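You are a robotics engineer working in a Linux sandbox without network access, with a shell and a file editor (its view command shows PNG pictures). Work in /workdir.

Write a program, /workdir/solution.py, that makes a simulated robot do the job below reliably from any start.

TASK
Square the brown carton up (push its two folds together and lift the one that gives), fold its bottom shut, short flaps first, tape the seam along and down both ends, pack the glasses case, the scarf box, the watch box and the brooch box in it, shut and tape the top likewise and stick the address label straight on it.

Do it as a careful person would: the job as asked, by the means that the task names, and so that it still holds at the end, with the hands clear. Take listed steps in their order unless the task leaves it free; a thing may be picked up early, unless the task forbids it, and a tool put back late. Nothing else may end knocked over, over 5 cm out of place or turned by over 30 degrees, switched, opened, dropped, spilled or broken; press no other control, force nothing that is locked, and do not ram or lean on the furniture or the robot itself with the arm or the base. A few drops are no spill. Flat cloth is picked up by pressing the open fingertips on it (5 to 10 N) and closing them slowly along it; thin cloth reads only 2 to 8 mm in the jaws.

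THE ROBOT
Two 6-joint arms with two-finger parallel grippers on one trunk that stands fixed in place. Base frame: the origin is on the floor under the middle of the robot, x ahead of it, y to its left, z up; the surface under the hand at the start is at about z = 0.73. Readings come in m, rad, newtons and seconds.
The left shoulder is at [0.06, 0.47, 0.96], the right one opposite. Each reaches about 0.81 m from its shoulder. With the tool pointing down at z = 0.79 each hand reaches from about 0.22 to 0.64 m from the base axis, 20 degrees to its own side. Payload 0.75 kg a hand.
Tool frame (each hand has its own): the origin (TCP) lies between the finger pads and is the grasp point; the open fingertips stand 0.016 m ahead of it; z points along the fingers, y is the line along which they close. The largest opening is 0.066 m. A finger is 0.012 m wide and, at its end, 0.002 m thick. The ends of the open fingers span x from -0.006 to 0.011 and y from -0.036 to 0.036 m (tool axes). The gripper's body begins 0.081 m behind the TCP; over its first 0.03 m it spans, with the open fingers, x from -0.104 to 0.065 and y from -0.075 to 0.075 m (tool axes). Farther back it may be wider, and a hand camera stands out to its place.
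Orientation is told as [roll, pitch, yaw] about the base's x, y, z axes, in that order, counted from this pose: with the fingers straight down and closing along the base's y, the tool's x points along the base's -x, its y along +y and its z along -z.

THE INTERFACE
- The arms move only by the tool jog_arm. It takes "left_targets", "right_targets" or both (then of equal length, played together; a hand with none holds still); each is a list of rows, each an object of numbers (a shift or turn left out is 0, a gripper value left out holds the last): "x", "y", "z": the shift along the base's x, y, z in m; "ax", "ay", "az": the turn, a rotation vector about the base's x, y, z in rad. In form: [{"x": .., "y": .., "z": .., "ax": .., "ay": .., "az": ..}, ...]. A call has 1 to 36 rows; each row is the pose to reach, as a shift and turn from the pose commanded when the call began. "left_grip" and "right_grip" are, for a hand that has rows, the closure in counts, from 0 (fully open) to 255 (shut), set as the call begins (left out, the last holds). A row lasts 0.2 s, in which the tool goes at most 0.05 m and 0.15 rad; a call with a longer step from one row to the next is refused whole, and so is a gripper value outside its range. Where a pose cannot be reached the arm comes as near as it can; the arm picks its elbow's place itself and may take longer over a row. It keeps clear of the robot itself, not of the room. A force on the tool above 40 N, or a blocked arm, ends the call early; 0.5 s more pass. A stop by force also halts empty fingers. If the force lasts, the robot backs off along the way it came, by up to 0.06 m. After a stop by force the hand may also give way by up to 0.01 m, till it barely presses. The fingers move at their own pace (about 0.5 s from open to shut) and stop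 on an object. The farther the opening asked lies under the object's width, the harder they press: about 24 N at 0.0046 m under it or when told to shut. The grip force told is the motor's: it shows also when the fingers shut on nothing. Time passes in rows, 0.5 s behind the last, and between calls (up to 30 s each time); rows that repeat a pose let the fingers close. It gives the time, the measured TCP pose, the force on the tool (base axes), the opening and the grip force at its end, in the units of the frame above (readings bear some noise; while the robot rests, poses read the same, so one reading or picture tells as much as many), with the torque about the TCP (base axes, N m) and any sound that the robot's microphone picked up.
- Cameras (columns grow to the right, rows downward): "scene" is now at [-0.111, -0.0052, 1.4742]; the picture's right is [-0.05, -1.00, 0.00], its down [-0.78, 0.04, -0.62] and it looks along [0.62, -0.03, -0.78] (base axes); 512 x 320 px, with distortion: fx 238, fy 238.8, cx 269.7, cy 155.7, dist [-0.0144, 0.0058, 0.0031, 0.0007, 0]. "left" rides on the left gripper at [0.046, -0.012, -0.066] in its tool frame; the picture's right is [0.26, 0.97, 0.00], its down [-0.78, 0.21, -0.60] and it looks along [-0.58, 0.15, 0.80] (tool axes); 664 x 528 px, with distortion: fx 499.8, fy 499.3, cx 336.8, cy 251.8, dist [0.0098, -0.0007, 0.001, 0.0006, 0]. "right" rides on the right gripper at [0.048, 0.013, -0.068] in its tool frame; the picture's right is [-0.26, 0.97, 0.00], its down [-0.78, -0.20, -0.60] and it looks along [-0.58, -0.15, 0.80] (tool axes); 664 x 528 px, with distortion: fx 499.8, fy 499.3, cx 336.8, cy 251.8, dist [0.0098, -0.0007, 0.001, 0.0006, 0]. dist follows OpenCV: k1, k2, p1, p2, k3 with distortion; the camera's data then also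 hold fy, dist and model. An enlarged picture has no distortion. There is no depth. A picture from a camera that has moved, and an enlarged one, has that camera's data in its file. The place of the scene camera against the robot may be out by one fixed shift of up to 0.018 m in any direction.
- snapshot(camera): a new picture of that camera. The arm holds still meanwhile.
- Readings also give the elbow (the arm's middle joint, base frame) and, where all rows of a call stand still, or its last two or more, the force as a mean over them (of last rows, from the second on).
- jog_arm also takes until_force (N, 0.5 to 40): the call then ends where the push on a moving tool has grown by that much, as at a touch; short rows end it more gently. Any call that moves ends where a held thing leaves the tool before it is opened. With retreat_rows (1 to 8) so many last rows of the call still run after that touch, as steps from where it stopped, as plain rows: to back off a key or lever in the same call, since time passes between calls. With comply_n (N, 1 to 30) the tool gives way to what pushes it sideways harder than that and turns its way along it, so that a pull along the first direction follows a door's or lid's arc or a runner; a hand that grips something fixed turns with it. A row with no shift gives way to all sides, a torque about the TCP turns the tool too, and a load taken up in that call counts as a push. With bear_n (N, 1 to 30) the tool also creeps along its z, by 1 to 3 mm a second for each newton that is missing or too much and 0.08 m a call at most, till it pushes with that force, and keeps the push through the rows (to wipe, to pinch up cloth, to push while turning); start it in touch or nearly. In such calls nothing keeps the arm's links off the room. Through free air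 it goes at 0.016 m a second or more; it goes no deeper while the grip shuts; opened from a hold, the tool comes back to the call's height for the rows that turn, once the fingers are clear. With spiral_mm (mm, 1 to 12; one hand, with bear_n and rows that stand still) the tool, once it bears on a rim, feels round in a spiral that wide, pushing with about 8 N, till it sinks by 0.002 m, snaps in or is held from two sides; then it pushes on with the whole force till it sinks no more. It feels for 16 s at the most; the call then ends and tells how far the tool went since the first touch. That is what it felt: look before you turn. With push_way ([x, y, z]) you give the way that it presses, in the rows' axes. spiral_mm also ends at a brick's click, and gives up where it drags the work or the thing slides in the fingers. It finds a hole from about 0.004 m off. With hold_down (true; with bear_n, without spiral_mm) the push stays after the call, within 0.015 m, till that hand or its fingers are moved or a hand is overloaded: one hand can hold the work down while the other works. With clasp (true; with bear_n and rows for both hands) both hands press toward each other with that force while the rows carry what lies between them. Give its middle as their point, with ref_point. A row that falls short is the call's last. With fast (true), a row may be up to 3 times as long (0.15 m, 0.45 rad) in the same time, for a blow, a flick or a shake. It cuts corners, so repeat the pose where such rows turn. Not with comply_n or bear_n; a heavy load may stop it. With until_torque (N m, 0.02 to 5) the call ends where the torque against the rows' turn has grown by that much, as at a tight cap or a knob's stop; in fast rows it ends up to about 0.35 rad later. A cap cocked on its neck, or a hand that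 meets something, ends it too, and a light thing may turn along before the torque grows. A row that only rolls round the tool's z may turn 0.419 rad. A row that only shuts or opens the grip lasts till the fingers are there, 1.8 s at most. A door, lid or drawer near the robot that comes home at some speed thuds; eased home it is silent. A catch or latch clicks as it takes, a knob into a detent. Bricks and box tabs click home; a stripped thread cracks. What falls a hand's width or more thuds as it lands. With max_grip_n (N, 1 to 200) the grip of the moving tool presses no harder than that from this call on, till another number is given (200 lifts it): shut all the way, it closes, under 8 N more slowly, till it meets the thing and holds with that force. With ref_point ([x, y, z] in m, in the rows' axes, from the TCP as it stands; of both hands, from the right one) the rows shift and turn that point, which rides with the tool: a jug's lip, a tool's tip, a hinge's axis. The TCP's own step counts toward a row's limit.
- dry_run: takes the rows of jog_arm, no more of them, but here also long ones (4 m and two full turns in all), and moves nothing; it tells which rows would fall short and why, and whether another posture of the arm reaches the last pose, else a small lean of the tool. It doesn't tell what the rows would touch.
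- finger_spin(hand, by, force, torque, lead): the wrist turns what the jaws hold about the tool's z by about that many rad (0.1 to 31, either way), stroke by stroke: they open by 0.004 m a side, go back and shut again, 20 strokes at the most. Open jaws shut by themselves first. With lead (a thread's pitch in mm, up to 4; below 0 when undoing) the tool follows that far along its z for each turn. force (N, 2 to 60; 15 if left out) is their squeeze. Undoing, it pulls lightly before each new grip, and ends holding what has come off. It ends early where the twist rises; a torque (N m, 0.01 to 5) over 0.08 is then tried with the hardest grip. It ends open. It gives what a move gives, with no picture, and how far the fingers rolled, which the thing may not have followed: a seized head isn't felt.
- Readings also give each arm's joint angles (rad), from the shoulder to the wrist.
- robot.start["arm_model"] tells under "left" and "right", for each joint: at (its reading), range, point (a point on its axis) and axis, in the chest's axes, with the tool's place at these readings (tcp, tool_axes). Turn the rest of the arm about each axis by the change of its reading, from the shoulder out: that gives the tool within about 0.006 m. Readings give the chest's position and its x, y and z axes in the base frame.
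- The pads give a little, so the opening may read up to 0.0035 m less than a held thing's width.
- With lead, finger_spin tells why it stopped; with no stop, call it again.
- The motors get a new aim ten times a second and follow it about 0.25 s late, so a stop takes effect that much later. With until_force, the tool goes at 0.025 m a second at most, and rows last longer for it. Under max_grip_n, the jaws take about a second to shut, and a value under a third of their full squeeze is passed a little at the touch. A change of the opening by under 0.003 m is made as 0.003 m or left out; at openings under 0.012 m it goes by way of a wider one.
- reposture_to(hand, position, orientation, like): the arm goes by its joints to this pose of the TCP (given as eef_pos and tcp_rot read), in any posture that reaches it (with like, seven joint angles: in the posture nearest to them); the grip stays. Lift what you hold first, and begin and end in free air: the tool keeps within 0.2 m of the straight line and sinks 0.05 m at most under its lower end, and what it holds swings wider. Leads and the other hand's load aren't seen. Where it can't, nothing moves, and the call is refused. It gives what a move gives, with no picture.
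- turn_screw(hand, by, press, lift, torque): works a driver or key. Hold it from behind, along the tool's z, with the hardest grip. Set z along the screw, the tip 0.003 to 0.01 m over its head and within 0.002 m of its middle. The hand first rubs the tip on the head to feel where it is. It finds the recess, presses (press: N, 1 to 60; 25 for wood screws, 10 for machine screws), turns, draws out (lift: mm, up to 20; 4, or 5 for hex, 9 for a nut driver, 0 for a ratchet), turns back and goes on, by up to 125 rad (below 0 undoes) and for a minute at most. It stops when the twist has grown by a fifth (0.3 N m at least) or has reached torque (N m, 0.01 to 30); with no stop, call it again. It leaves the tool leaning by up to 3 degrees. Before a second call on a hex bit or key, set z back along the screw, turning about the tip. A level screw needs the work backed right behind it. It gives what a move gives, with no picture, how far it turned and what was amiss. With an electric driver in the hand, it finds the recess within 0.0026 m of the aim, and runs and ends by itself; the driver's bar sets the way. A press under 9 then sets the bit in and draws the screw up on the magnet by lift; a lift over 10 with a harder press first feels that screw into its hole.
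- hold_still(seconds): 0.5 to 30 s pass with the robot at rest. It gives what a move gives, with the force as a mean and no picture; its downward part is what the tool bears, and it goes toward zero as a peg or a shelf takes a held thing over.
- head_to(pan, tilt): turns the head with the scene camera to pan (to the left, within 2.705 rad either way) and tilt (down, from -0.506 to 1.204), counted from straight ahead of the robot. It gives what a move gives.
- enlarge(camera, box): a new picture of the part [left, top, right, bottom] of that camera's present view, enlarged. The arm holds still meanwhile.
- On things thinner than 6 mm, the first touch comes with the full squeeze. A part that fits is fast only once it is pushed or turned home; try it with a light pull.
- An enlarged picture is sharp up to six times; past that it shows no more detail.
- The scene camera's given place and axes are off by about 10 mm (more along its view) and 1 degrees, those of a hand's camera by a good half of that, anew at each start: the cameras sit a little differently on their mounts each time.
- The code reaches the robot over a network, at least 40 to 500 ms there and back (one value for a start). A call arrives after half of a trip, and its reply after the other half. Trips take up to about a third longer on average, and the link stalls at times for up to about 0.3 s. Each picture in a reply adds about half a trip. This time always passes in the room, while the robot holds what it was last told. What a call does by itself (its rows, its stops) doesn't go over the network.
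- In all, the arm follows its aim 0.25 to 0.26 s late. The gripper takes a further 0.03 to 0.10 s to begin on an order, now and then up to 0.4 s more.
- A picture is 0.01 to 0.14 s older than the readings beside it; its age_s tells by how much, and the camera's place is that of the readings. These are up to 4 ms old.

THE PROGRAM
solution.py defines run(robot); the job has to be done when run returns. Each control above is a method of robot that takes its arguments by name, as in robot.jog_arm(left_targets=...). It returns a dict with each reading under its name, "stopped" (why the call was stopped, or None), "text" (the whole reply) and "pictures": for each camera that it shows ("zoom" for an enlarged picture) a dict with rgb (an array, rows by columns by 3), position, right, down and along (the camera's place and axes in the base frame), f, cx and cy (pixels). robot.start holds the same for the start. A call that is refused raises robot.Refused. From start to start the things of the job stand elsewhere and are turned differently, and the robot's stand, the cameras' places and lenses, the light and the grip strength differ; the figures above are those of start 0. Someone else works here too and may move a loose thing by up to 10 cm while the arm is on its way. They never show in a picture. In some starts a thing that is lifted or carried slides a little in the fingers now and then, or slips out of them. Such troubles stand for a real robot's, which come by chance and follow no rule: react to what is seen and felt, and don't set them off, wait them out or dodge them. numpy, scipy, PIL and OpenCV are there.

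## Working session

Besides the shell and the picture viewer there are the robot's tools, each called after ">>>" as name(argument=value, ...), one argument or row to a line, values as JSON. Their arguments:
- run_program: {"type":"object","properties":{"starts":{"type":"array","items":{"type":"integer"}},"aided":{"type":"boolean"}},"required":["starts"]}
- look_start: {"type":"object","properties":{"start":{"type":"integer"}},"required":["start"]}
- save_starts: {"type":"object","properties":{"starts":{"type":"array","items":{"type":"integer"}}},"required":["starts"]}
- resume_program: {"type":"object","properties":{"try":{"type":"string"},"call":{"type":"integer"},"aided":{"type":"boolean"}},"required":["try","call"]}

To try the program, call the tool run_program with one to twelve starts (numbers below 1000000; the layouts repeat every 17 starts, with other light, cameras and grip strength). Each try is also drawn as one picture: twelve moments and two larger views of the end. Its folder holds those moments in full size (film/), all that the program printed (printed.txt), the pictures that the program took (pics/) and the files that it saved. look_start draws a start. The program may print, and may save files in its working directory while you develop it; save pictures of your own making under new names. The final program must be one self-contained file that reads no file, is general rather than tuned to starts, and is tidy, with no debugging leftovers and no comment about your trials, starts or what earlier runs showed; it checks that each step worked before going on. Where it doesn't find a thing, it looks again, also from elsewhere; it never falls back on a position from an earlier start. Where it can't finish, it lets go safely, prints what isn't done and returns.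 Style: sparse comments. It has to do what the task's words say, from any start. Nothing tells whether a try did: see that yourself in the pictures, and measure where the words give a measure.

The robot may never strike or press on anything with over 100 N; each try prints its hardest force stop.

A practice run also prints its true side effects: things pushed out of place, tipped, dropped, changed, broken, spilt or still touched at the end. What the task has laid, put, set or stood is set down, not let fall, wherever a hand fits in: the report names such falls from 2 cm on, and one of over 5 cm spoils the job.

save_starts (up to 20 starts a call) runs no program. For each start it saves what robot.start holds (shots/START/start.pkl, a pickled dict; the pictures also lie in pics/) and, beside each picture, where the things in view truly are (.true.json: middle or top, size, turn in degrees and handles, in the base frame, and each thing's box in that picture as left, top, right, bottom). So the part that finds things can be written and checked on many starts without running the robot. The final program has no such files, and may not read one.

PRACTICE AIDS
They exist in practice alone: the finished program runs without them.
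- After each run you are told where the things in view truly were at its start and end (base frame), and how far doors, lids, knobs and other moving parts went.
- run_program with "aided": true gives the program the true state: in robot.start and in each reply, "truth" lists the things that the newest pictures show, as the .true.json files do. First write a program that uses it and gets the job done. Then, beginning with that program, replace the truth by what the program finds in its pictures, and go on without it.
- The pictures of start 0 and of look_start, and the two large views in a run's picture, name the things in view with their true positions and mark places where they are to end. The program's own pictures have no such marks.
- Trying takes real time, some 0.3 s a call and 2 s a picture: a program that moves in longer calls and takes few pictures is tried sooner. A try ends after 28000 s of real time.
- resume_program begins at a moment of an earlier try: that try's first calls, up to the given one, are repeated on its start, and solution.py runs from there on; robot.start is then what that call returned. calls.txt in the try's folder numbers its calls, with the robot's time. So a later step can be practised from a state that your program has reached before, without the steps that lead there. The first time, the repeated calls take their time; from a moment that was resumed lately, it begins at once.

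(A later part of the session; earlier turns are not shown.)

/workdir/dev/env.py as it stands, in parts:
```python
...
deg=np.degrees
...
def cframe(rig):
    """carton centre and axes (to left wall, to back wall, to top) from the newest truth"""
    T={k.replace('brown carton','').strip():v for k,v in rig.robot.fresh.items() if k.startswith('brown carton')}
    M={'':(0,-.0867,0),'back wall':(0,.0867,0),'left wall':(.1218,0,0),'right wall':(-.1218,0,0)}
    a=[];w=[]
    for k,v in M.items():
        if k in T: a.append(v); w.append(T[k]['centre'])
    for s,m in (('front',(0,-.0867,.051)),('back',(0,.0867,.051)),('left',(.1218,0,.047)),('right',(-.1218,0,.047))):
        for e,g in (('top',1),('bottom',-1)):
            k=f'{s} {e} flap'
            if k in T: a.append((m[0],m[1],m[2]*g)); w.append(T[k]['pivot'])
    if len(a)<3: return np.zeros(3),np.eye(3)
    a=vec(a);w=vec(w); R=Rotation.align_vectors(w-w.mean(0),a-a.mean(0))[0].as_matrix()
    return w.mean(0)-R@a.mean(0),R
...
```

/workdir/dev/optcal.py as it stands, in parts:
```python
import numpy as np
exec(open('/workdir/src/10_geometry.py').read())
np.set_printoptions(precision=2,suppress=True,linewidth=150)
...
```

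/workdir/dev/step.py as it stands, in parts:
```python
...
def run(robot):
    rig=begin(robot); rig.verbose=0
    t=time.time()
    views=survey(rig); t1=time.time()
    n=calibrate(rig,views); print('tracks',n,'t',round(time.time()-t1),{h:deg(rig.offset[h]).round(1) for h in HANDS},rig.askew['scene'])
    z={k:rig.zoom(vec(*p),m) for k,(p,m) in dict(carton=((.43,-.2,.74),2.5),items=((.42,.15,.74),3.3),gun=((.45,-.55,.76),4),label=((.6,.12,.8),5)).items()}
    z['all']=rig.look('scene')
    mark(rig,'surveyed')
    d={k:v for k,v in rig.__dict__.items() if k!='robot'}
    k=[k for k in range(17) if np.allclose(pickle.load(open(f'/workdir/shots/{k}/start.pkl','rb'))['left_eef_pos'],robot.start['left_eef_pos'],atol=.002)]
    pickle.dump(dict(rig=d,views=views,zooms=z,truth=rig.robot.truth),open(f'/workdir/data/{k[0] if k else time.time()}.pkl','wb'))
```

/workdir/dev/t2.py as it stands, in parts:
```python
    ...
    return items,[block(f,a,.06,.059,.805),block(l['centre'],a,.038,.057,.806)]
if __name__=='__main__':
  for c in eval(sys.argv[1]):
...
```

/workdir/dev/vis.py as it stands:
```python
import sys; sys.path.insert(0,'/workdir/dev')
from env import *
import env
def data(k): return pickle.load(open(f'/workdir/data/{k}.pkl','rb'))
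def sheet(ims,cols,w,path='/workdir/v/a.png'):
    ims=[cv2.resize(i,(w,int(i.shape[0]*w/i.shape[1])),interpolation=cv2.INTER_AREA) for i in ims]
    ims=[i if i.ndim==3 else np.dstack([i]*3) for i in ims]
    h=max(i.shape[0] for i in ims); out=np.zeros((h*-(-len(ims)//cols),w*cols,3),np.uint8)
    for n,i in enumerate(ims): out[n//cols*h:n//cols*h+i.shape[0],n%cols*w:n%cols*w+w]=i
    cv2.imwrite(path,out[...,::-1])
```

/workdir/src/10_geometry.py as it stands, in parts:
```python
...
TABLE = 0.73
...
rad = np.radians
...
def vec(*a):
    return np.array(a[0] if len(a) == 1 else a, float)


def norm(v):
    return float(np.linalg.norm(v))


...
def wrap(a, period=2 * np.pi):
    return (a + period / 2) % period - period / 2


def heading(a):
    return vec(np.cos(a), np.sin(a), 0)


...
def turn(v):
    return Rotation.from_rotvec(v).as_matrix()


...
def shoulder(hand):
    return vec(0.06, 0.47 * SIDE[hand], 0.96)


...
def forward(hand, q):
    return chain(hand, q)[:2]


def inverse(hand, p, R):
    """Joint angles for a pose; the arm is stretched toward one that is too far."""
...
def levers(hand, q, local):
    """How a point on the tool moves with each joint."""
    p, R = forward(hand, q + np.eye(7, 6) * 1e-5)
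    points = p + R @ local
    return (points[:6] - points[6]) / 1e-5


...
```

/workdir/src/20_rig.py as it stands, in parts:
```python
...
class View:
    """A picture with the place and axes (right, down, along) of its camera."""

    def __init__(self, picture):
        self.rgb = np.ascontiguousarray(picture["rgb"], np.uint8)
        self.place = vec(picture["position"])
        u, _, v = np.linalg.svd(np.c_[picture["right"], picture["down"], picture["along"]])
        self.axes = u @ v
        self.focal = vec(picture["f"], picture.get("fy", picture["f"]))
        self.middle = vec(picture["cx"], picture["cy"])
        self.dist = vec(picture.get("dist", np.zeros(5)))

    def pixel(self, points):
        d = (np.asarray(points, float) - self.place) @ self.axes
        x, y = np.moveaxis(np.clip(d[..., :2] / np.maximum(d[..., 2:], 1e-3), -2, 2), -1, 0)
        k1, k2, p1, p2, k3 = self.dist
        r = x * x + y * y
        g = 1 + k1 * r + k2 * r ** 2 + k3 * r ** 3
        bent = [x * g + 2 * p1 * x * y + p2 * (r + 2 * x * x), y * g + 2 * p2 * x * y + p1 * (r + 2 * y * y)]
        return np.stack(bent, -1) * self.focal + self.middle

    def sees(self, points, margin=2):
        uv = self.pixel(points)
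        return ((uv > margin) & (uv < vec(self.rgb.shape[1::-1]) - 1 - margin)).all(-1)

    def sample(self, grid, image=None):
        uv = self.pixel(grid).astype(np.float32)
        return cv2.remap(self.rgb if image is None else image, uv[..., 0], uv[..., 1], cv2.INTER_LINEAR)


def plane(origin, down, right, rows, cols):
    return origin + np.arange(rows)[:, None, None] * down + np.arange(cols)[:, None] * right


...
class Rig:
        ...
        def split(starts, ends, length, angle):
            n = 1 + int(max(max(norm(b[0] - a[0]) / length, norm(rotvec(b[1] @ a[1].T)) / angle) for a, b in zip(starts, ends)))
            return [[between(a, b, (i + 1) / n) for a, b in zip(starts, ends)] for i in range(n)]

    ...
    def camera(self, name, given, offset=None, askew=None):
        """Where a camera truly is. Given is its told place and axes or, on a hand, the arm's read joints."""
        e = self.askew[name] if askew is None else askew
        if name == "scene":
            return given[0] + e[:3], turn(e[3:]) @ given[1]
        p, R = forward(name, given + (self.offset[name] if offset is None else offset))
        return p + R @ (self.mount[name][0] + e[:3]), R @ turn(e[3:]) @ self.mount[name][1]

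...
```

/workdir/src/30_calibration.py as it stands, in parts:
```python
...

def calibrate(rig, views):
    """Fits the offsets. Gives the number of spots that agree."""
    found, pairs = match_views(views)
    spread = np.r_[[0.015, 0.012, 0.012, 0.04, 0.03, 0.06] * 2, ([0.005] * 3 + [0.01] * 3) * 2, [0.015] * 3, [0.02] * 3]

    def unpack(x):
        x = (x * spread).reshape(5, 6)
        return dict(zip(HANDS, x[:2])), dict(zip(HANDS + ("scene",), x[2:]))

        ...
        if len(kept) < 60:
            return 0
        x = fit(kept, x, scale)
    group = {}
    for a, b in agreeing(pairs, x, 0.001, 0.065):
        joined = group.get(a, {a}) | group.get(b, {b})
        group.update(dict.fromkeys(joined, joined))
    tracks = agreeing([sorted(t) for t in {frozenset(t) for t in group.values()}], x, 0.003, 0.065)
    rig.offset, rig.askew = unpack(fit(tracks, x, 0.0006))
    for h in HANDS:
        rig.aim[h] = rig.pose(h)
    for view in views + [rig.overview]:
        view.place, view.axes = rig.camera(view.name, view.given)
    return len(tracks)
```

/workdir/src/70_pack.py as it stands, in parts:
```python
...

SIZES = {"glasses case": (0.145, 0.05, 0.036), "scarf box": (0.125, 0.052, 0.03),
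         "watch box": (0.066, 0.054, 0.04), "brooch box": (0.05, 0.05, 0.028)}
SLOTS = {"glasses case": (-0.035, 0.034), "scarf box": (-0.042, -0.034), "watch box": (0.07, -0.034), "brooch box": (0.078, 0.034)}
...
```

View /workdir/v/a.png

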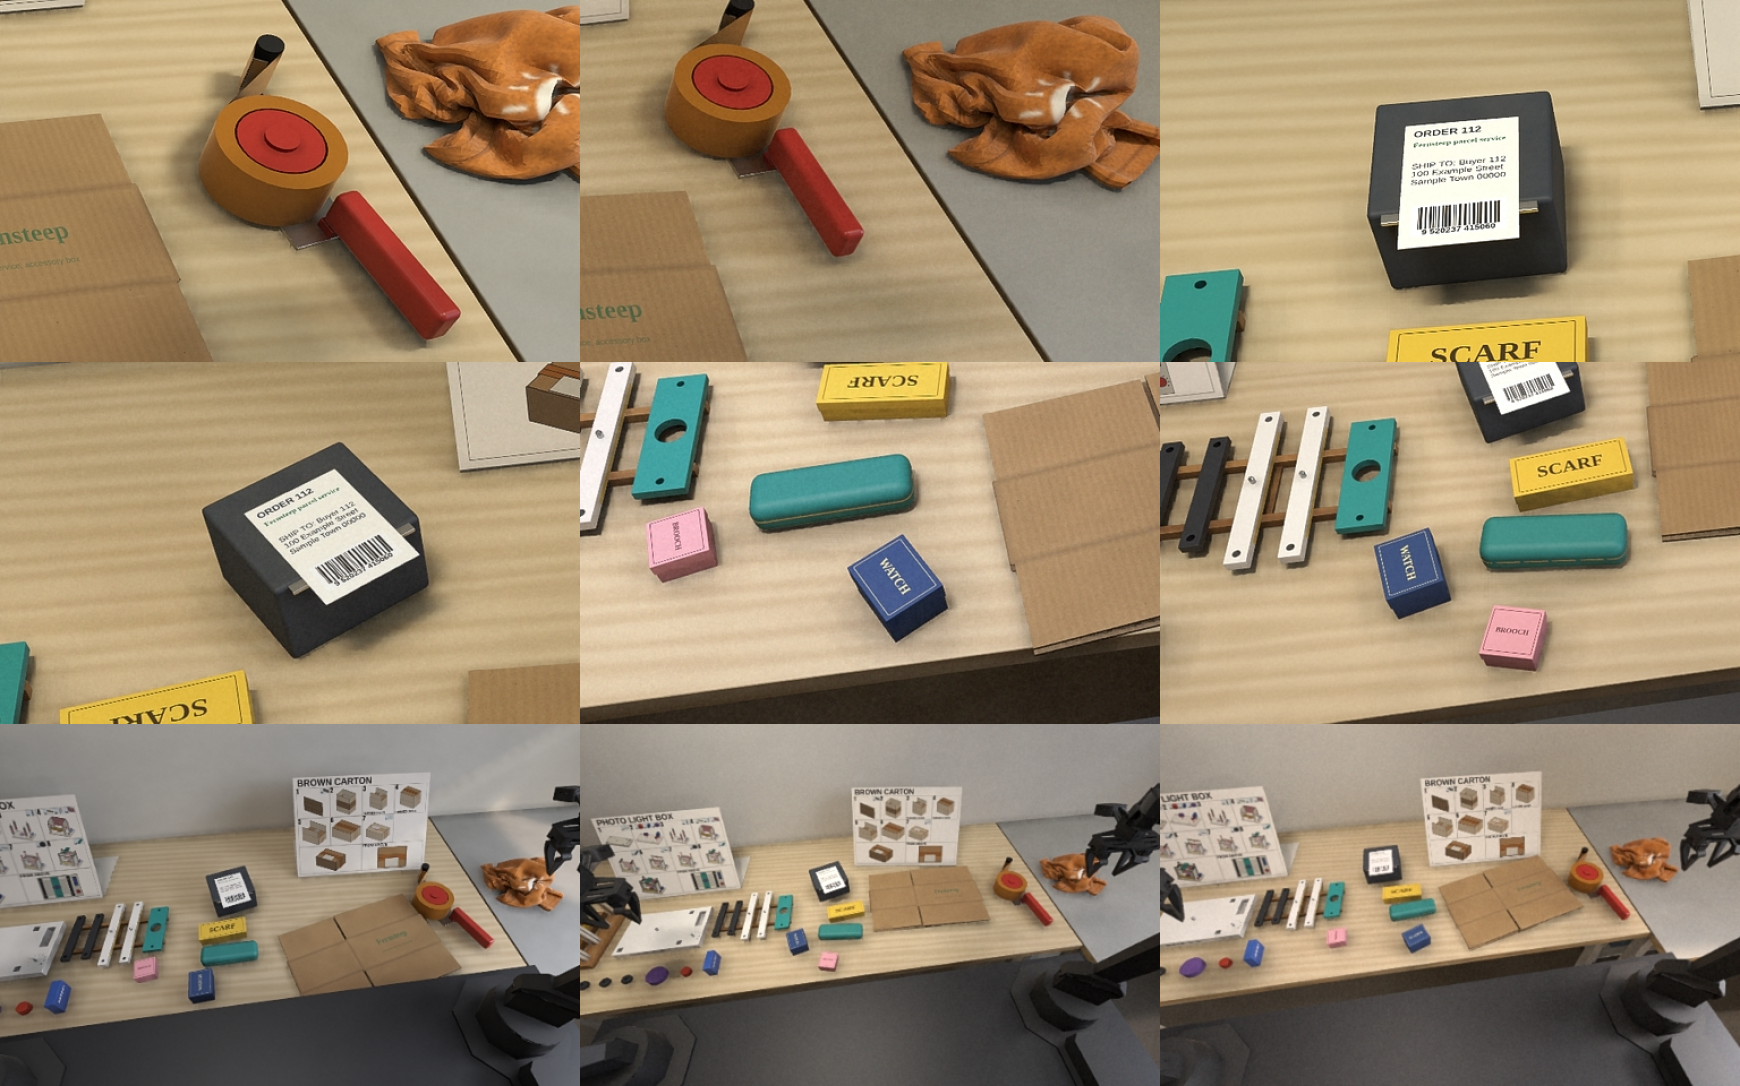

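```bash
cd /workdir && cat > src/40_seeing.py <<'E'


# Seeing: a thing is a set of convex parts, and it is where their outline covers most of its colour

# log(red / green) and log(blue / green), counted from those of the table
TINTS = {"table": (0, 0), "carton": (0.1, -0.12), "tape": (0.31, -0.68), "red": (0.9, 0.1), "white": (-0.13, 0.21),
         "glasses case": (-0.86, 0.18), "scarf box": (0.02, -0.69), "watch box": (-0.36, 0.61), "brooch box": (0.19, 0.28)}


def tint(rgb):
    r, g, b = np.moveaxis(np.log(rgb.astype(np.float32) + 4), -1, 0)
    return np.stack([r - g, b - g, np.maximum(np.maximum(r, g), b)], -1)


def table_tint(views):
    """The table is the palest of the large warm areas."""
    grid = plane(vec(0.3, -0.6, TABLE), X * 0.006, Y * 0.006, 65, 170)
    t = np.vstack([tint(v.sample(grid)[v.sees(grid)]) for v in views])
    t = t[(abs(t[:, 0] - 0.18) < 0.2) & (abs(t[:, 0] - t[:, 1] - 0.5) < 0.3) & (t[:, 2] > 4.3)]
    warmth = t[:, 0] - t[:, 1]
    mode = np.percentile(warmth, 25)
    for _ in range(6):
        near = abs(warmth - mode) < 0.07
        mode = np.median(warmth[near])
    return np.median(t[near], 0)


def evidence(rig, view, colours, against=None):
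    """For each pixel: 1 for these colours, -1 for those against them and 0 for the rest, the robot and the floor."""
    if view.shares is None:
        t = tint(cv2.GaussianBlur(view.rgb, (0, 0), 0.7)) - rig.table_tint[view.name]
        d = np.linalg.norm(t[:, :, None, :2] - vec(list(TINTS.values())).astype(np.float32), axis=-1)
        shares = np.exp((d.min(-1, keepdims=True) - d) / 0.04)
        shares /= shares.sum(-1, keepdims=True)
        grey = (d[..., list(TINTS).index("white")] < 0.25) & (t[..., 2] < -0.6)
        dark = cv2.dilate((grey | (t[..., 2] < -1.5)).astype(np.uint8), np.ones((3, 3), np.uint8))
        view.shares = dict(zip(TINTS, np.moveaxis(shares * (1 - dark[..., None]), -1, 0)))
    against = [c for c in TINTS if c not in colours] if against is None else against
    found = sum(view.shares[c] for c in colours) - sum(view.shares[c] for c in against)
    if "carton" in colours:
        x = np.linspace(rig.edge + 0.002, rig.edge - 0.15, 2)
        found[outline(view, [vec([(a, b, TABLE) for a in x for b in (-0.7, 0.4)])]) > 0] = 0
    return found.astype(np.float32)


def outline(view, parts):
    mask = np.zeros(view.rgb.shape[:2], np.uint8)
    uv = np.round(view.pixel(np.vstack(parts)) * 16).astype(np.int32)
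    for points in np.split(uv, np.cumsum([len(p) for p in parts])[:-1]):
        cv2.fillConvexPoly(mask, cv2.convexHull(points), 1, shift=4)
    return mask


def fit(layers, start, spread, rounds=18, stay=0.0):
    """Layers are (view, evidence, shape). Gives the shapes' parameters that cover most evidence."""
    def worth(x):
        parts = {shape: shape(x) for _, _, shape in layers}
        total = 0.0
        for view, found, shape in layers:
            total += cv2.sumElems(cv2.copyTo(found, outline(view, parts[shape])))[0] * view.weight
        return total - stay * (((x - start) / spread) ** 2).sum()

    start, spread, rng = vec(start), vec(spread), np.random.default_rng(0)
    mean, scatter = start, np.eye(len(start))
    weights = np.log(12.5 / np.arange(1, 13)) / np.log(12.5 / np.arange(1, 13)).sum()
    for _ in range(rounds):
        steps = rng.standard_normal((20 + len(start), len(start))) @ np.linalg.cholesky(scatter).T
        steps = np.vstack([steps, -steps])
        best = steps[np.argsort([-worth(mean + s * spread) for s in steps])[:12]]
        mean, scatter = mean + weights @ best * spread, 0.35 * scatter + 0.65 * (best.T * weights) @ best
    return mean


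def likeness(view, found, parts):
    """How well an outline and the evidence agree, from 0 to 1, and which share of the outline is in view."""
    inside = outline(view, parts)
    reach = 2 * int(np.sqrt(inside.sum()) * 0.08 + 2) + 1
    ring = cv2.dilate(inside, np.ones((reach, reach), np.uint8)) > inside
    hit, miss, spill = found[inside > 0].clip(0).sum(), -found[inside > 0].clip(None, 0).sum(), found[ring].clip(0).sum()
    return hit / (hit + miss + spill + 1), (hit + miss) / (inside.sum() + 1) * view.sees(np.vstack(parts), 0).mean()


def patches(view, found, height, least):
    """The middles, at this height, of the patches of a colour that are at least so many square metres large."""
    mask = cv2.morphologyEx((found > 0.3).astype(np.uint8), cv2.MORPH_OPEN, np.ones((3, 3), np.uint8))
    _, _, stats, middles = cv2.connectedComponentsWithStats(mask)
    out = []
    for area, uv in sorted(zip(stats[1:, 4], middles[1:].tolist()), reverse=True):
        ray = view.axes @ np.r_[(uv - view.middle) / view.focal, 1]
        depth = (height - view.place[2]) / ray[2]
        if depth > 0 and area * (depth / view.focal[0]) ** 2 > least:
            out.append(view.place + ray * depth)
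    return out


def prism(corners, *offsets):
    return np.vstack([vec(corners) + o for o in offsets])


def slab(middle, yaw, length, width, low, high):
    corners = [middle[:2] + (heading(yaw) * a * length + heading(yaw + np.pi / 2) * b * width)[:2] / 2 for a in (-1, 1) for b in (-1, 1)]
    return prism(np.c_[corners, np.zeros(4)], Z * low, Z * high)


def table_edge(rig, view):
    """How near the table comes, as far as it is seen."""
    grid = plane(vec(0.15, -0.55, TABLE), X * 0.002, Y * 0.01, 130, 100)
    bright = tint(view.rgb)[..., 2] - rig.table_tint[view.name][2] > -0.45
    bare = view.sample(grid, evidence(rig, view, ["table"]) * bright) > 0.3
    share = (bare & view.sees(grid)).sum(1) / np.maximum(view.sees(grid).sum(1), 1)
    return 0.15 + 0.002 * np.argmax(share > 0.3)
E
python3 - <<'E'
s=open('/workdir/src/10_geometry.py').read()
s=s.replace('''        self.dist = vec(picture.get("dist", np.zeros(5)))
''','''        self.dist = vec(picture.get("dist", np.zeros(5)))
''').replace('''    """A picture with the place and axes (right, down, along) of its camera."""
''','''    """A picture with the place and axes (right, down, along) of its camera."""

    shares, weight = None, 1.0
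''')
open('/workdir/src/10_geometry.py','w').write(s)
E
cat > dev/t6.py <<'E'
from vis import *
class R: pass
def mkrig(d):
    r=R(); r.table_tint={c:table_tint([v for v in d['views'] if v.name==c]) for c in ('scene','left','right')}; r.edge=table_edge(r,d['zooms']['carton']); return r
def tube(x):
    m,left,a=vec(x[0],x[1],TABLE),heading(x[2]),x[3] if len(x)>3 else rad(2)
    low=[m+left*s*LONG/2 for s in (-1,1)]; up=SHORT*(Z*np.sin(a)-left*np.cos(a))+Z*2*BOARD*.7
    return [prism(low+[p+up for p in low],*[np.cross(Z,left)*s*(WALL/2+FLAP) for s in (-1,1)])]
if __name__=='__main__':
  for k in range(16):
    d=data(k); r=mkrig(d); T=d['truth']; v=d['zooms']['carton']; t=time.time()
    e=evidence(r,v,['carton'],['table','white']); p=patches(v,e,.735,.02)[0]
    x=fit([(v,e,tube)],(p[0],p[1]+.085,np.pi/2),(.02,.02,.25))
    c=T['brown carton']; o=f"{k:2d} edge {r.edge:.3f} flat {((x[:2]-c['centre'][:2])*1000).round(1)} {deg(x[2])-180-c['yaw']:.1f} {vec(likeness(v,e,tube(x))).round(2)}"
    v=d['zooms']['items']
    for n,(l,w,h) in SIZES.items():
        e=evidence(r,v,[n]); sh=lambda x:[slab(x,x[2],l,w,TABLE,TABLE+h)]; C=[]
        for p in patches(v,e,TABLE+h*.7,l*w*.3):
            a=max(np.arange(0,np.pi,np.pi/16),key=lambda a:(e*outline(v,sh((p[0],p[1],a)))).sum() if 0 else (e*outline(v,sh(vec(p[0],p[1],a)))).sum())
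            x=fit([(v,e,sh)],(p[0],p[1],a),(.005,.005,.15),14); C.append((likeness(v,e,sh(x))[0],x))
        C.sort(key=lambda c:-c[0]); x=C[0][1]
        o+=f" | {((x[:2]-T[n]['centre'][:2])*1000).round(1)} {deg(wrap(x[2]-rad(T[n]['yaw']),np.pi/(1+(l==w)))):.0f} {vec([c[0] for c in C]).round(2)}"
    print(o.replace('  ',' '),f'{time.time()-t:.1f}s')
E
cd dev && python3 t6.py
```

```text
Traceback (most recent call last):
  File "/workdir/dev/t6.py", line 11, in <module>
    d=data(k); r=mkrig(d); T=d['truth']; v=d['zooms']['carton']; t=time.time()
                 ~~~~~^^^
  File "/workdir/dev/t6.py", line 4, in mkrig
    r=R(); r.table_tint={c:table_tint([v for v in d['views'] if v.name==c]) for c in ('scene','left','right')}; r.edge=table_edge(r,d['zooms']['carton']); return r
                                                                                                                       ~~~~~~~~~~^^^^^^^^^^^^^^^^^^^^^^^^
  File "/workdir/src/40_seeing.py", line 109, in table_edge
    bare = view.sample(grid, evidence(rig, view, ["table"]) * bright) > 0.3
                             ~~~~~~~~^^^^^^^^^^^^^^^^^^^^^^
  File "/workdir/src/40_seeing.py", line 30, in evidence
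    if view.shares is None:
       ^^^^^^^^^^^
AttributeError: 'View' object has no attribute 'shares'
```

```bash
cd /workdir && python3 - <<'E'
s=open('/workdir/src/20_rig.py').read()
s=s.replace('''    """A picture with the place and axes (right, down, along) of its camera."""
''','''    """A picture with the place and axes (right, down, along) of its camera."""

    shares, weight = None, 1.0
''')
open('/workdir/src/20_rig.py','w').write(s)
E
cd dev && python3 t6.py
```

```text
 0 edge 0.232 flat [ 7.7 -6. ] -1.1 [0.99 0.88] | [ 8.5 -4.2] -1 [0.81 0.72] | [11.4 -7.7] 1 [0.88] | [ 9.2 -4. ] -1 [0.85] | [13.6 -4.7] -2 [0.9] 0.6s
 1 edge 0.244 flat [-3.  2.8] -0.4 [0.98 0.91] | [-2.4 -2.5] 1 [0.83 0.73] | [0.5 0. ] -0 [0.9] | [-0.3 1.3] -1 [0.92] | [0.9 1.6] 2 [0.93] 0.6s
 2 edge 0.308 flat [10.9 2.7] 0.1 [0.98 0.9 ] | [ 9.3 -2.6] 0 [0.75 0.69] | [11.6 1.6] 0 [0.95] | [9. 1.1] -2 [0.81] | [8.6 0.7] 6 [0.91] 0.6s
 3 edge 0.290 flat [-5.7 0.5] -0.3 [0.99 0.93] | [-13. -4.] -1 [0.82 0.73] | [-4. -1.] 2 [0.88] | [-4.8 0.8] -0 [0.93] | [-2.6 1.2] 1 [0.94] 0.6s
 4 edge 0.246 flat [-1.4 -0.5] -0.3 [0.99 0.82] | [-5.3 -5.4] -3 [0.81 0.72] | [-1.6 -2.2] 2 [0.9] | [-2.3 -1.5] 0 [0.92] | [-1.4 -1. ] 2 [0.93] 0.7s
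 5 edge 0.298 flat [6.2 1.6] -0.1 [0.99 0.93] | [0.2 1.9] 3 [0.77 0.73] | [5.9 5.2] 1 [0.89] | [0.7 2.2] 3 [0.81] | [1.7 5.5] -3 [0.91] 0.6s
 6 edge 0.304 flat [6.5 4.5] 1.0 [0.98 0.91] | [-5.5 -0.7] 0 [0.81 0.73] | [4.5 2.9] 1 [0.92] | [4. 2.3] 1 [0.93] | [ 2.6 -0.2] -1 [0.95] 0.6s
 7 edge 0.264 flat [4.9 0.8] 0.0 [0.98 0.44] | [ 3.4 -2.1] 2 [0.84 0.74] | [5.6 0.7] 2 [0.94] | [ 2.4 -0.7] 1 [0.88] | [5.8 1.2] 2 [0.95] 0.7s
 8 edge 0.294 flat [-2.5 1.7] 0.0 [0.98 0.91] | [-7. -1.7] -6 [0.77 0.71] | [-2.1 -1.3] 1 [0.93] | [-2.6 -0.3] 1 [0.91] | [-2.2 -0.6] -4 [0.92] 0.6s
 9 edge 0.242 flat [-6.2 3.4] 0.4 [0.98 0.92] | [-10.4 -3.1] -5 [0.79 0.72] | [-5.4 1.3] 3 [0.91] | [-7.  1.5] -0 [0.89] | [-6.1 0.9] 1 [0.94] 0.6s
10 edge 0.220 flat [ 0.9 -2. ] -1.1 [0.97 0.91] | [-2.3 -3.4] 1 [0.8 0.71] | [-1.6 -1.1] 1 [0.93] | [-2.9 -0. ] -0 [0.91] | [-1.6 -1.1] -2 [0.94] 0.7s
11 edge 0.290 flat [ -2.7 -11.2] -1.6 [0.98 0.91] | [ 3.8 -14.6] -0 [0.79 0.71] | [ 6. -13.3] -1 [0.92] | [ 2.4 -7. ] -1 [0.83] | [ 6. -8.7] -3 [0.93] 0.6s
12 edge 0.252 flat [ 6.3 -4.2] -0.2 [0.98 0.91] | [ 5.8 -4.4] 0 [0.82 0.74] | [ 9.9 -1.9] -1 [0.91] | [ 7.3 -2. ] 2 [0.85] | [ 8.2 -1.2] 1 [0.92] 0.7s
13 edge 0.300 flat [ 3.3 -1.6] 0.5 [0.98 0.93] | [ 2.5 -2.4] 1 [0.81 0.72] | [ 3.4 -0.4] 1 [0.9] | [ 2.4 -0.6] -0 [0.88] | [ 2.6 -0.3] 3 [0.94] 0.7s
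14 edge 0.242 flat [-3.7 -2.4] -0.4 [0.98 0.92] | [-5.3 -5.4] -4 [0.83 0.73] | [ 1. -0.7] 1 [0.91] | [-3.3 -0.9] 1 [0.88] | [-0.3 0.3] -3 [0.95] 0.6s
15 edge 0.292 flat [-4. -3.7] -0.7 [0.98 0.84] | [-2.8 -7.1] 2 [0.82 0.75] | [ 0.6 -5.8] -2 [0.88] | [ 0.5 -5. ] 0 [0.96] | [-0.1 -4.9] -3 [0.95] 0.6s
```

```bash
cd /workdir/dev && cat > t7.py <<'E'
from t6 import *
for k in range(16):
    d=data(k); r=mkrig(d); T=d['truth']; o=f'{k:2d}'
    V=d['views']+[d['zooms']['items']]
    for n in ('scarf box','brooch box'):
        l,w,h=SIZES[n]; c=T[n]['centre']; sh=lambda x:[slab(x,x[2],l,w,TABLE+x[3],TABLE+x[3]+h)]
        x0=vec(c[0],c[1],rad(T[n]['yaw']),0); L=[]
        for v in V:
            if v.sees(sh(x0)[0]).all():
                e=evidence(r,v,[n]); v.weight=(norm(v.place-c)/v.focal[0])**2*1e6
                if likeness(v,e,sh(x0))[1]>.7: L.append((v,e,sh))
        x=fit(L,x0,(.006,.006,.03,.006),22)
        o+=f" | {n[:5]} {''.join(v.name[0] for v,_,_ in L)} {((x-x0)[[0,1,3]]*1000).round(1)} {min(likeness(v,e,sh(x))[0] for v,e,_ in L):.2f}"
    c=T['brown carton']; x0=vec(*c['centre'][:2],rad(c['yaw']+180),0); sh=lambda x:[tube(x[:3])[0]+Z*x[3]]; L=[]
    for v in d['views'][1:]:
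        if v.sees(sh(x0)[0]).mean()>.2: v.weight=(norm(v.place-c['centre'])/v.focal[0])**2*1e6; L.append((v,evidence(r,v,['carton'],['table','white']),sh))
    x=fit(L,x0,(.006,.006,.02,.006),18)
    print(o,'| carton',''.join(v.name[0] for v,_,_ in L),((x-x0)[[0,1,3]]*1000).round(1),deg(x-x0)[2].round(1))
E
python3 t7.py
```

```text
 0 | scarf sllllrrrrs [ 7.3 -6.9  0.8] 0.83 | brooc sllrrrs [11.  -6.3  1.5] 0.46 | carton sllllllrrrrr [ 4.6 -4.1  4.3] -0.6
 1 | scarf sllllrrrrs [-0.7  1.1 -3.2] 0.87 | brooc lrrs [-1.6  2.9  1.7] 0.90 | carton slllllrrrrrr [-3.   2.1  0.5] -0.4
 2 | scarf sllrrs [13.1  4.6 -2.6] 0.84 | brooc srrs [10.9  3.4 -5.1] 0.83 | carton sllllllrrrrrr [10.3  2.  -0.2] 0.5
 3 | scarf slllrrrrs [-3.   1.  -2.3] 0.87 | brooc srrs [-3.2  0.8 -0.4] 0.90 | carton slllllrrrrr [-6.8  0.9  1.6] -0.2
 4 | scarf slrrs [-0.3  0.5 -2.1] 0.90 | brooc srrs [-0.3  0.4 -2.9] 0.94 | carton slllllrrrrrr [-2.2 -0.2  0.7] -0.4
 5 | scarf slllrrrs [1.7 5.1 2.2] 0.87 | brooc srrs [-1.1  4.1  3.7] 0.88 | carton slllllrrrrr [0.9 3.6 6.5] 0.4
 6 | scarf slllrrrrrs [ 7.7  4.6 -6.5] 0.89 | brooc srrs [ 5.2  1.  -5.6] 0.94 | carton slllllrrrrr [ 7.2  4.6 -1. ] 0.9
 7 | scarf slllrrrs [ 4.4  0.7 -0.5] 0.91 | brooc rrs [3.9 0.4 1.4] 0.95 | carton slllllrrrr [4.8 0.7 1.8] 0.0
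 8 | scarf slllrrs [-0.   1.5 -2.6] 0.91 | brooc srrs [-2.   0.5 -2.6] 0.91 | carton slllllrrrrr [-2.   1.6 -1. ] 0.1
 9 | scarf slllrrrs [-3.6  2.7 -3.3] 0.87 | brooc lrrs [-6.2  1.6 -1. ] 0.86 | carton sllllllrrrrr [-6.4  3.5  0.4] 0.0
10 | scarf slllrrrrs [-1.9 -1.1 -1.4] 0.88 | brooc slrrs [-1.8 -1.3  0.8] 0.94 | carton slllllrrrrrr [-3.8 -0.7  2.9] -0.4
11 | scarf slllrrrs [  6.6 -12.5  -1.5] 0.89 | brooc slrrs [ 5.7 -8.3  2.7] 0.71 | carton sllllllrrrrrr [ -3.9 -10.6   1.6] -1.3
12 | scarf sllllrrrrs [ 6.5 -1.9  0. ] 0.89 | brooc lrrs [ 5.7 -1.   0.9] 0.91 | carton sllllllrrrr [ 5.  -2.7  4.4] -0.6
13 | scarf slllrrrrs [ 5.1  0.6 -4.7] 0.89 | brooc srrs [ 2.8  0.9 -2.3] 0.93 | carton slllllrrrrr [ 3.1 -0.2 -0.1] 0.2
14 | scarf slllrrrs [-1.9 -0.7 -0.2] 0.89 | brooc srrs [-1.6 -0.6  1.9] 0.92 | carton sllllllrrrrrr [-4.2 -1.8  2.9] -0.5
15 | scarf slllrrs [ 1.1 -6.  -2.1] 0.89 | brooc sllllrrrs [-0.7 -3.9 -1.3] 0.91 | carton sllllllrrrrrr [-3.9 -3.9  0.1] -0.6
```

```bash
cd /workdir/dev && cat > t8.py <<'E'
from t6 import *
import inspect,textwrap
src=open('/workdir/src/30_calibration.py').read()
src=src[src.index('def calibrate'):].replace("    rig.offset, rig.askew = unpack(fit(tracks, x, 0.0006))","    return locals()")
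exec(src,env.__dict__)
def rigof(d):
    rig=Rig.__new__(Rig); rig.__dict__.update(d['rig']); return rig
for k in map(int,sys.argv[1:]):
    d=data(k); rig=rigof(d); V=d['views']
    off,ask=rig.offset,rig.askew
    rig.offset={h:np.zeros(6) for h in HANDS}; rig.askew={c:np.zeros(6) for c in ask}
    for v in V: v.place,v.axes=rig.camera(v.name,v.given)
    L=env.calibrate(rig,V); dat=L['listed'](L['tracks'])
    pickle.dump((dat,L['x']),open(f'/workdir/data/tr{k}.pkl','wb'))
E
(python3 t8.py 0 1 2 3 4 5 6 7 & python3 t8.py 8 9 10 11 12 13 14 15; wait); cat > t9.py <<'E'
from t6 import *
SP=np.r_[[0.015, 0.012, 0.012, 0.04, 0.03, 0.06] * 2, ([0.005] * 3 + [0.01] * 3) * 2, [0.015] * 3, [0.02] * 3]
def rigof(d):
    rig=Rig.__new__(Rig); rig.__dict__.update(d['rig']); return rig
def unpack(x):
    x=(x[:30]*SP).reshape(5,6); return dict(zip(HANDS,x[:2])),dict(zip(HANDS+('scene',),x[2:]))
def misses(rig,views,x,track,view,ray,cams=None):
    offset,askew=unpack(x)
    cameras=cams or [rig.camera(v.name,v.given,offset.get(v.name),askew[v.name]) for v in views]
    origin=vec([c[0] for c in cameras])[view]; way=np.einsum("nij,nj->ni",vec([c[1] for c in cameras])[view],ray)
    across=np.eye(3)-way[:,:,None]*way[:,None]
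    lhs,rhs=np.tile(np.diag([0,0,1e-4]),(track.max()+1,1,1)),np.tile(1e-4*.75*Z,(track.max()+1,1))
    np.add.at(lhs,track,across); np.add.at(rhs,track,np.einsum("nij,nj->ni",across,origin))
    P=np.linalg.solve(lhs,rhs[...,None])[track,:,0]
    return np.einsum("nij,nj->ni",across,P-origin),P
def robust(m,scale=.0006):
    m=m/scale; s=(m**2).sum(1,keepdims=True)+1e-12; return (m*np.sqrt(np.log1p(s)/s)).ravel()*.5
def true_scene(d):
    """scene camera error that puts all things at their true places"""
    r=mkrig(d); rig=rigof(d); T=d['truth']; pts=[]
    v=d['zooms']['items']
    for n in ('scarf box','watch box','brooch box'):
        l,w,h=SIZES[n]; c=T[n]['centre']; sh=lambda x:[slab(x,x[2],l,w,TABLE,TABLE+h)]
        x=fit([(v,evidence(r,v,[n]),sh)],(c[0],c[1],rad(T[n]['yaw'])),(.006,.006,.03)); pts.append((vec(x[0],x[1],TABLE+h/2),vec(c[0],c[1],TABLE+h/2)))
    v=d['zooms']['carton']; c=T['brown carton']; x0=vec(*c['centre'][:2],rad(c['yaw']+180))
    x=fit([(v,evidence(r,v,['carton'],['table','white']),tube)],x0,(.006,.006,.02))
    pts+=list(zip(tube(x)[0][[0,1,2,3,4,5,6,7]],tube(x0)[0]))
    a,b=vec([p[0] for p in pts]),vec([p[1] for p in pts])
    return a,b
if __name__=='__main__':
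  for k in map(int,sys.argv[1:]):
    d=data(k); rig=rigof(d); V=d['views']; dat,x0=pickle.load(open(f'/workdir/data/tr{k}.pkl','rb'))
    s=least_squares(lambda x:np.r_[robust(misses(rig,V,x,*dat)[0]),x],x0,max_nfev=40)
    a,b=true_scene(d); v=V[0]; rays=(a-v.place)@v.axes; rays/=np.linalg.norm(rays,axis=1)[:,None]
    def anchor(x):
        p,R=rig.camera('scene',v.given,None,unpack(x)[1]['scene']); return np.cross(rays@R.T,b-p).ravel()/.0002
    a0=np.linalg.norm(anchor(s.x))
    s2=least_squares(lambda x:np.r_[robust(misses(rig,V,x,*dat)[0]),x,anchor(x)],s.x,max_nfev=40)
    m=misses(rig,V,s.x,*dat)[0]
    print(k,'n',len(m),'rms',(np.sqrt((m**2).sum(1).mean())*1000).round(2),'cost free',round(s.cost),'anchored',round(s2.cost-.5*(anchor(s2.x)**2).sum()),'prior',round((s.x**2).sum()),round((s2.x**2).sum()),'conv',abs(unpack(s.x)[0]['left']-rig.offset['left']).max().round(4))
    for h in HANDS:
        print('   ',h[0],deg(unpack(s.x)[0][h]).round(1),deg(unpack(s2.x)[0][h]).round(1),end=' ')
        for P in (vec(.42,0,.75),vec(.4,-.17,.9),vec(.35,.2*SIDE[h]-.3*(h=='right'),.75)):
            # aim at where the free calibration sees P; where does the tip truly go?
            pf,Rf=rig.camera('scene',v.given,None,unpack(s.x)[1]['scene']); pt,Rt=rig.camera('scene',v.given,None,unpack(s2.x)[1]['scene'])
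            w=Rf@Rt.T@(P-pt); seen=pf+w*(P[2]-pf[2])/w[2]
            q=inverse(h,seen,DOWN)-unpack(s.x)[0][h]+unpack(s2.x)[0][h]
            print(((forward(h,q)[0]-P)*1000).round(0),end=' ')
        print()
E
python3 t9.py 0 2 11 6 12 9
```

```text
0 n 2036 rms 0.5 cost free 106 anchored 333 prior 27 33 conv 0.0
    l [ 0.2 -0.2 -0.   1.5 -2.7 -0.9] [ 0.2 -0.1  0.5  1.5 -2.7  0.1] [ 7. -4. -5.] [-60. 117. -31.] [ 8. -2. -3.] 
    r [-0.7 -0.1 -0.2 -0.1  0.3 -0.2] [ 0.2  0.1 -0.3 -0.1  0.3 -0.1] [ 2. -1. -3.] [ 2. -1. -2.] [ 2. -2. -1.] 
2 n 2347 rms 0.55 cost free 142 anchored 346 prior 26 25 conv 0.0
    l [-0.9  0.3  0.4  1.4 -3.7 -2.3] [-0.8  0.5  0.3  1.4 -3.7 -2.2] [ 8.  2. -2.] [-55. 118. -28.] [ 9.  1. -2.] 
    r [-1.3  0.6 -1.   4.4 -2.3  1. ] [-1.2  0.9 -1.   4.4 -2.3  1.1] [ 9.  2. -3.] [ 8.  4. -2.] [10.  4. -1.] 
11 n 2053 rms 0.55 cost free 120 anchored 406 prior 36 28 conv 0.0
    l [ 0.9  0.   0.   1.5 -2.9 -2.2] [ 0.6 -0.1  0.3  1.6 -2.8 -2.1] [ 3. -7. -0.] [-64. 114. -26.] [ 6. -5. -0.] 
    r [-2.7  0.  -0.   3.5  3.  -3.7] [-2.1 -0.2 -0.2  3.5  3.1 -3.9] [-3. -4.  4.] [-7. -4.  3.] [-10.  -4.   2.] 
6 n 2297 rms 0.58 cost free 149 anchored 299 prior 31 36 conv 0.0
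    l [-1.8  0.1  0.5  3.4 -1.   0.6] [-1.6  0.3  0.3  3.4 -1.   0.6] [ 3.  1. -2.] [-57. 116. -27.] [ 1. -0. -1.] 
    r [-0.9  0.5 -0.4  3.5 -2.  -2.3] [-0.9  0.7 -0.4  3.5 -2.  -2. ] [ 4.  1. -3.] [ 7.  2. -2.] [11.  3. -1.] 
12 n 2341 rms 0.52 cost free 108 anchored 349 prior 12 15 conv 0.0
    l [ 0.1 -0.3  0.   0.7 -2.   1.7] [ 0.2 -0.2  0.2  0.8 -2.   2.1] [ 7. -1. -3.] [-58. 117. -28.] [ 8. -1. -2.] 
    r [-0.3  0.  -0.3 -0.1 -0.4  1.8] [ 0.1  0.3 -0.3 -0.  -0.3  2. ] [ 5.  0. -3.] [ 4.  2. -2.] [ 4.  0. -1.] 
9 n 2072 rms 0.71 cost free 175 anchored 244 prior 28 30 conv 0.0
    l [-1.2 -0.1 -0.   2.7  2.4 -1.3] [-1.2 -0.4 -0.2  2.6  2.4 -1.9] [-5.  1.  4.] [-64. 112. -20.] [-4.  0.  3.] 
    r [-1.7  0.3 -0.5  4.6  3.1 -1.4] [-2.1 -0.  -0.5  4.5  3.2 -1.4] [-3.  1.  3.] [-6.  1.  2.] [-5.  3.  1.] 
```

```bash
cd /workdir/dev && cat > t10.py <<'E'
from t9 import *
def cams(rig,V,x):
    o,a=unpack(x); out=[]; e=x[30:]
    for v in V:
        p,R=rig.camera(v.name,v.given,o.get(v.name),a[v.name])
        if v.name!='scene':
            i=HANDS.index(v.name); S=shoulder(v.name); M=turn(np.r_[e[6+2*i:8+2*i]*.01,0])
            p=S+M@(p-S)+e[3*i:3*i+3]*.01; R=M@R
        out.append((p,R))
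    return out
for k in map(int,sys.argv[1:]):
    d=data(k); rig=rigof(d); V=d['views']; dat,x0=pickle.load(open(f'/workdir/data/tr{k}.pkl','rb'))
    a,b=true_scene(d); v=V[0]; rays=(a-v.place)@v.axes; rays/=np.linalg.norm(rays,axis=1)[:,None]
    def anchor(x):
        p,R=rig.camera('scene',v.given,None,unpack(x)[1]['scene']); return np.cross(rays@R.T,b-p).ravel()/.0004
    s=least_squares(lambda x:np.r_[robust(misses(rig,V,x,*dat)[0]),x],x0,max_nfev=20)
    s2=least_squares(lambda x:np.r_[robust(misses(rig,V,x,*dat,cams(rig,V,x))[0]),x,anchor(x)],np.r_[s.x,np.zeros(10)],max_nfev=30)
    S=pickle.load(open(f'/workdir/shots/{k}/start.pkl','rb'))
    print(k,'free',round(s.cost),'anch+base',round(s2.cost-.5*(anchor(s2.x)**2).sum()),'shift',(s2.x[30:36]*10).round(1),'tilt',deg(s2.x[36:]*.01).round(2),'scene',(unpack(s2.x)[1]['scene'][:3]*1000).round())
E
python3 t10.py 0 2 11 6 12 9 1 3 5 15
```

```text
0 free 106 anch+base 104 shift [-12.3   2.   -1.1   1.1   0.5  -1. ] tilt [-0.03  0.35 -0.02  0.44] scene [-12.  -2.  12.]
2 free 142 anch+base 137 shift [-8.9 -1.2  1.3 -9.3 -3.8  1.3] tilt [0.1  0.16 0.2  0.34] scene [21. -2.  4.]
11 free 120 anch+base 106 shift [-10.    1.8  -1.8  12.7  -2.2  -2. ] tilt [-0.05  0.3   0.14 -0.12] scene [-20. -14.  19.]
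6 free 149 anch+base 109 shift [ 1.6  4.8 -2.9 -9.2 -1.  -0.4] tilt [-0.27 -0.33  0.12  0.38] scene [ 1. 23.  7.]
12 free 108 anch+base 106 shift [-14.1  -2.7   4.5  -3.8  -2.    0.5] tilt [0.   0.29 0.17 0.23] scene [  2. -28.   9.]
9 free 175 anch+base 128 shift [11.6  3.2 -5.5 12.  -8.3 -3.5] tilt [-0.24  0.05  0.26  0.45] scene [15. 10. -0.]
1 free 129 anch+base 102 shift [-0.4 -3.4  0.4  3.  -5.2  1. ] tilt [ 0.15  0.26  0.39 -0.22] scene [  7. -12.   2.]
3 free 140 anch+base 127 shift [ 4.1 -1.7 -2.5  7.7 -3.6 -0.6] tilt [ 0.08  0.05  0.18 -0.13] scene [-14.  -1.   2.]
5 free 121 anch+base 106 shift [-1.6 -2.7 -1.7 -5.6  0.6 -0.6] tilt [ 0.06  0.05 -0.04 -0.07] scene [ -6. -16.   0.]
15 free 105 anch+base 103 shift [-4.3  0.4  2.   7.2 -0.   4.1] tilt [-0.03  0.1  -0.11  0.29] scene [11.  7. 11.]
```

```bash
cd /workdir/dev && cat > t10.py <<'E'
from t9 import *
def cams(rig,V,x,mode,LV):
    o,a=unpack(x); out=[]; e=x[30:]
    for v,lift in zip(V,LV):
        if v.name=='scene': out.append(rig.camera(v.name,v.given,None,a[v.name])); continue
        off=o[v.name].copy(); i=HANDS.index(v.name)
        if mode=='flex': off[1:5]-=e[:4]*.03*lift[1:5]
        if mode=='flex2': off[1:5]-=e[4*i:4*i+4]*.03*lift[1:5]
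        if mode=='lash': off[[3,5]]-=e[2*i:2*i+2]*.005*np.sign(lift[[3,5]])
        if mode=='gain': off+=e[6*i:6*i+6]*.005*v.given
        p,R=rig.camera(v.name,v.given,off,a[v.name])
        if mode=='sep': p=p+e[:3]*.004*SIDE[v.name]
        if mode=='ref': p=p+(p-shoulder(v.name))*e[i]*.005
        out.append((p,R))
    return out
for k in map(int,sys.argv[1:]):
    d=data(k); rig=rigof(d); V=d['views']; dat,x0=pickle.load(open(f'/workdir/data/tr{k}.pkl','rb'))
    LV=[None if v.name=='scene' else levers(v.name,v.given,vec(-.02,0,-.1))[:,2] for v in V]
    s=least_squares(lambda x:np.r_[robust(misses(rig,V,x,*dat)[0]),x],x0,max_nfev=20); o=f'{k} free {s.cost:.0f}'
    for mode,n in (('flex',4),('lash',4),('gain',12),('sep',3),('ref',2)):
        s2=least_squares(lambda x:np.r_[robust(misses(rig,V,x,*dat,cams(rig,V,x,mode,LV))[0]),x],np.r_[s.x,np.zeros(n)],max_nfev=12)
        o+=f' | {mode} {s2.cost:.0f} '+(str(s2.x[30:].round(1)) if n<5 else '')
    print(o.replace('  ',' '))
E
(python3 t10.py 0 2 11 6 12 & python3 t10.py 9 1 3 5 15; wait)
```

```text
0 free 106 | flex 104 [ 0.1 -0.  0.4 0.2] | lash 105 [ 0.1 -0.  0.2 -0. ] | gain 102 | sep 103 [-0.8 0.2 0.1] | ref 104 [-0.4 -0.3]
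2 free 142 | flex 133 [ 0.1 -0.8 -0.9 1.4] | lash 137 [ 0.1 0.1 -0.2 0.3] | gain 116 | sep 137 [-0.  0.3 -0.2] | ref 138 [-0.5 -0.3]
11 free 120 | flex 117 [ 0.1 -0.6 0.3 0.6] | lash 116 [ 0.1 0. -0.1 0.6] | gain 105 | sep 112 [-1.4 0.5 -0.2] | ref 114 [-0.7 -0.6]
6 free 149 | flex 138 [ 0.4 -0.6 -0.9 0.3] | lash 139 [-0.4 -0.  0.3 -0.2] | gain 117 | sep 123 [0.4 0.6 0.4] | ref 126 [-1.2 -0.8]
12 free 108 | flex 106 [ 0. -0.1 -0.6 -0.3] | lash 105 [-0.2 -0. -0.1 0. ] | gain 103 | sep 104 [-0. -0.1 0.3] | ref 107 [-0.1 0.4]
9 free 175 | flex 147 [ 0.7 -1. -0.3 -0.2] | lash 166 [ 0.2 -0.2 0.7 0.1] | gain 118 | sep 135 [-0.3 1.2 -0. ] | ref 133 [-1.3 -2.8]
1 free 129 | flex 122 [-0.  0.2 0.9 -0.3] | lash 113 [ 0.4 -0.2 -0.4 -0.1] | gain 108 | sep 110 [-0.9 0.2 -0.8] | ref 123 [ 0.3 -1. ]
3 free 140 | flex 138 [-0.  0.1 0.7 0.2] | lash 132 [ 0.3 0. -0.2 0. ] | gain 130 | sep 129 [-0.9 0.2 -0.6] | ref 139 [ 0.2 -0.6]
5 free 121 | flex 113 [-0.3 0.3 0.5 -0.2] | lash 117 [ 0.1 0.1 -0.3 -0.2] | gain 107 | sep 107 [ 0.3 -0.4 -0.3] | ref 109 [1. 0.3]
15 free 105 | flex 100 [ 0. -0.8 -0.1 0.3] | lash 104 [ 0. -0.  0.2 -0. ] | gain 97 | sep 104 [-0.8 0.1 -0. ] | ref 102 [ 0.4 -0.7]
```

```bash
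cd /workdir/dev && cat > t10.py <<'E'
from t9 import *
for k in range(16):
    d=data(k); rig=rigof(d); V=d['views']; dat,x0=pickle.load(open(f'/workdir/data/tr{k}.pkl','rb')); T=d['truth']
    x=np.r_[rig.offset['left'],rig.offset['right'],rig.askew['left'],rig.askew['right'],rig.askew['scene']]/SP
    P=misses(rig,V,x,*dat)[1]; P=P[np.unique(dat[0],return_index=True)[1]]; o=f'{k:2d}'
    def top(c,yaw,l,w,z):
        q=(P-vec(c[0],c[1],z))@rz(yaw); m=(abs(q[:,0])<l/2)&(abs(q[:,1])<w/2)&(abs(q[:,2])<.012)
        return f' {np.median(q[m,2])*1000:5.1f}({m.sum():3d})' if m.sum()>2 else '     -     '
    for n,(l,w,h) in SIZES.items():
        if n[0]!='g': o+=top(T[n]['centre'],rad(T[n]['yaw']),l,w,TABLE+h)
    o+=top(T['address label']['centre'],rad(T['address label']['yaw']),.076,.114,.805)
    c=T['brown carton']; o+=top(vec(c['centre'])+heading(rad(c['yaw']))*.17,rad(c['yaw']),.15,.06,.7435)
    h,b=np.histogram(P[:,2],np.arange(.715,.745,.002)); print(o,h)
E
python3 t10.py
```

```text
 0   3.2( 64)     -        2.0( 20)   3.5( 59)   2.6( 89) [ 2  1  0  2  4  6 12 15 33 44 26  7 22 20 28]
 1  -1.3( 65)  -4.6( 15)  -0.1(  7)  -1.3(128)  -2.0( 98) [  3   2   7  10  11  11  36  46  32  23  19  35  65 125  13]
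 2  -3.3( 56)  -1.8( 39)     -       -3.6(  6)  -1.9(134) [  3   5   6   3  13  26  38  33  18  24  36  55  91 199  14]
 3  -0.2( 67)  -0.0( 54)  -0.7(  8)   0.6( 86)  -0.6( 93) [  4   2   1   6  12  10  23  50  36  11  20  51  54 157  71]
 4  -2.7( 54)  -1.3( 33)  -1.9( 12)  -2.3(157)  -0.7( 91) [  0   2   3   6  17  26  32  32  25  16  26  59  47 163  39]
 5   4.2( 68)   2.9( 31)   3.3( 15)   5.6(103)   3.4( 92) [ 1  1  1  0  0  6  6 13 21 49 35 30 22 28 41]
 6  -4.6( 65)  -3.1( 40)   1.2(  6)  -4.8( 58)  -2.0(112) [  1   3   5  10  14  36  33  23  16  41  32  28  89 137  17]
 7   0.7( 59)   0.9(  8)   1.3(  7)   1.3(141)  -0.4( 55) [ 2  0  3  7  7  8 13 24 35 26 14 18 16 41 63]
 8  -3.6( 64)  -2.0( 34)  -2.0(  6)  -3.6( 86)  -2.8( 95) [  5   0   6  11  18  22  44  39  23  19  29  23 112  38   6]
 9  -1.7( 56)  -1.1( 25)  -1.6(  7)  -0.8(122)  -2.3(120) [  2   1   2   3  10  14  19  19  25  28  19  33  69 121  20]
10   0.6( 65)   0.5( 21)   1.6(  9)   2.6( 57)   0.1(115) [  0   3   2   4   9   6  18  30  41  25  28  34  60  71 200]
11  -0.1( 53)   0.1( 25)  -0.7(  7)   0.4( 50)   0.4( 98) [  0   1   1   1   5   6   8  32  33  27  23  26  42  52 170]
12   1.5( 57)   1.2( 31)   1.0( 10)   2.6(131)   1.9(100) [ 0  2  3  2  0  6 10 11 28 33 23 18 26 31 66]
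13  -2.4( 83)  -1.6( 52)  -2.5(  9)  -2.2( 83)  -1.9( 86) [  0   2   8   9  10  14  50  32  20  15  23  19  47 112  22]
14   0.8( 76)   1.0( 35)   1.8(  6)   1.8( 95)  -0.0(113) [  0   5   0   3   2  10  18  34  45  18  22  31  33  65 142]
15  -2.3( 71)  -2.1(  8)  -1.3( 25)  -2.2( 97)  -1.1( 88) [  1   0   0   5   4  13  31  28  18  20  33  14  25 108  28]
```

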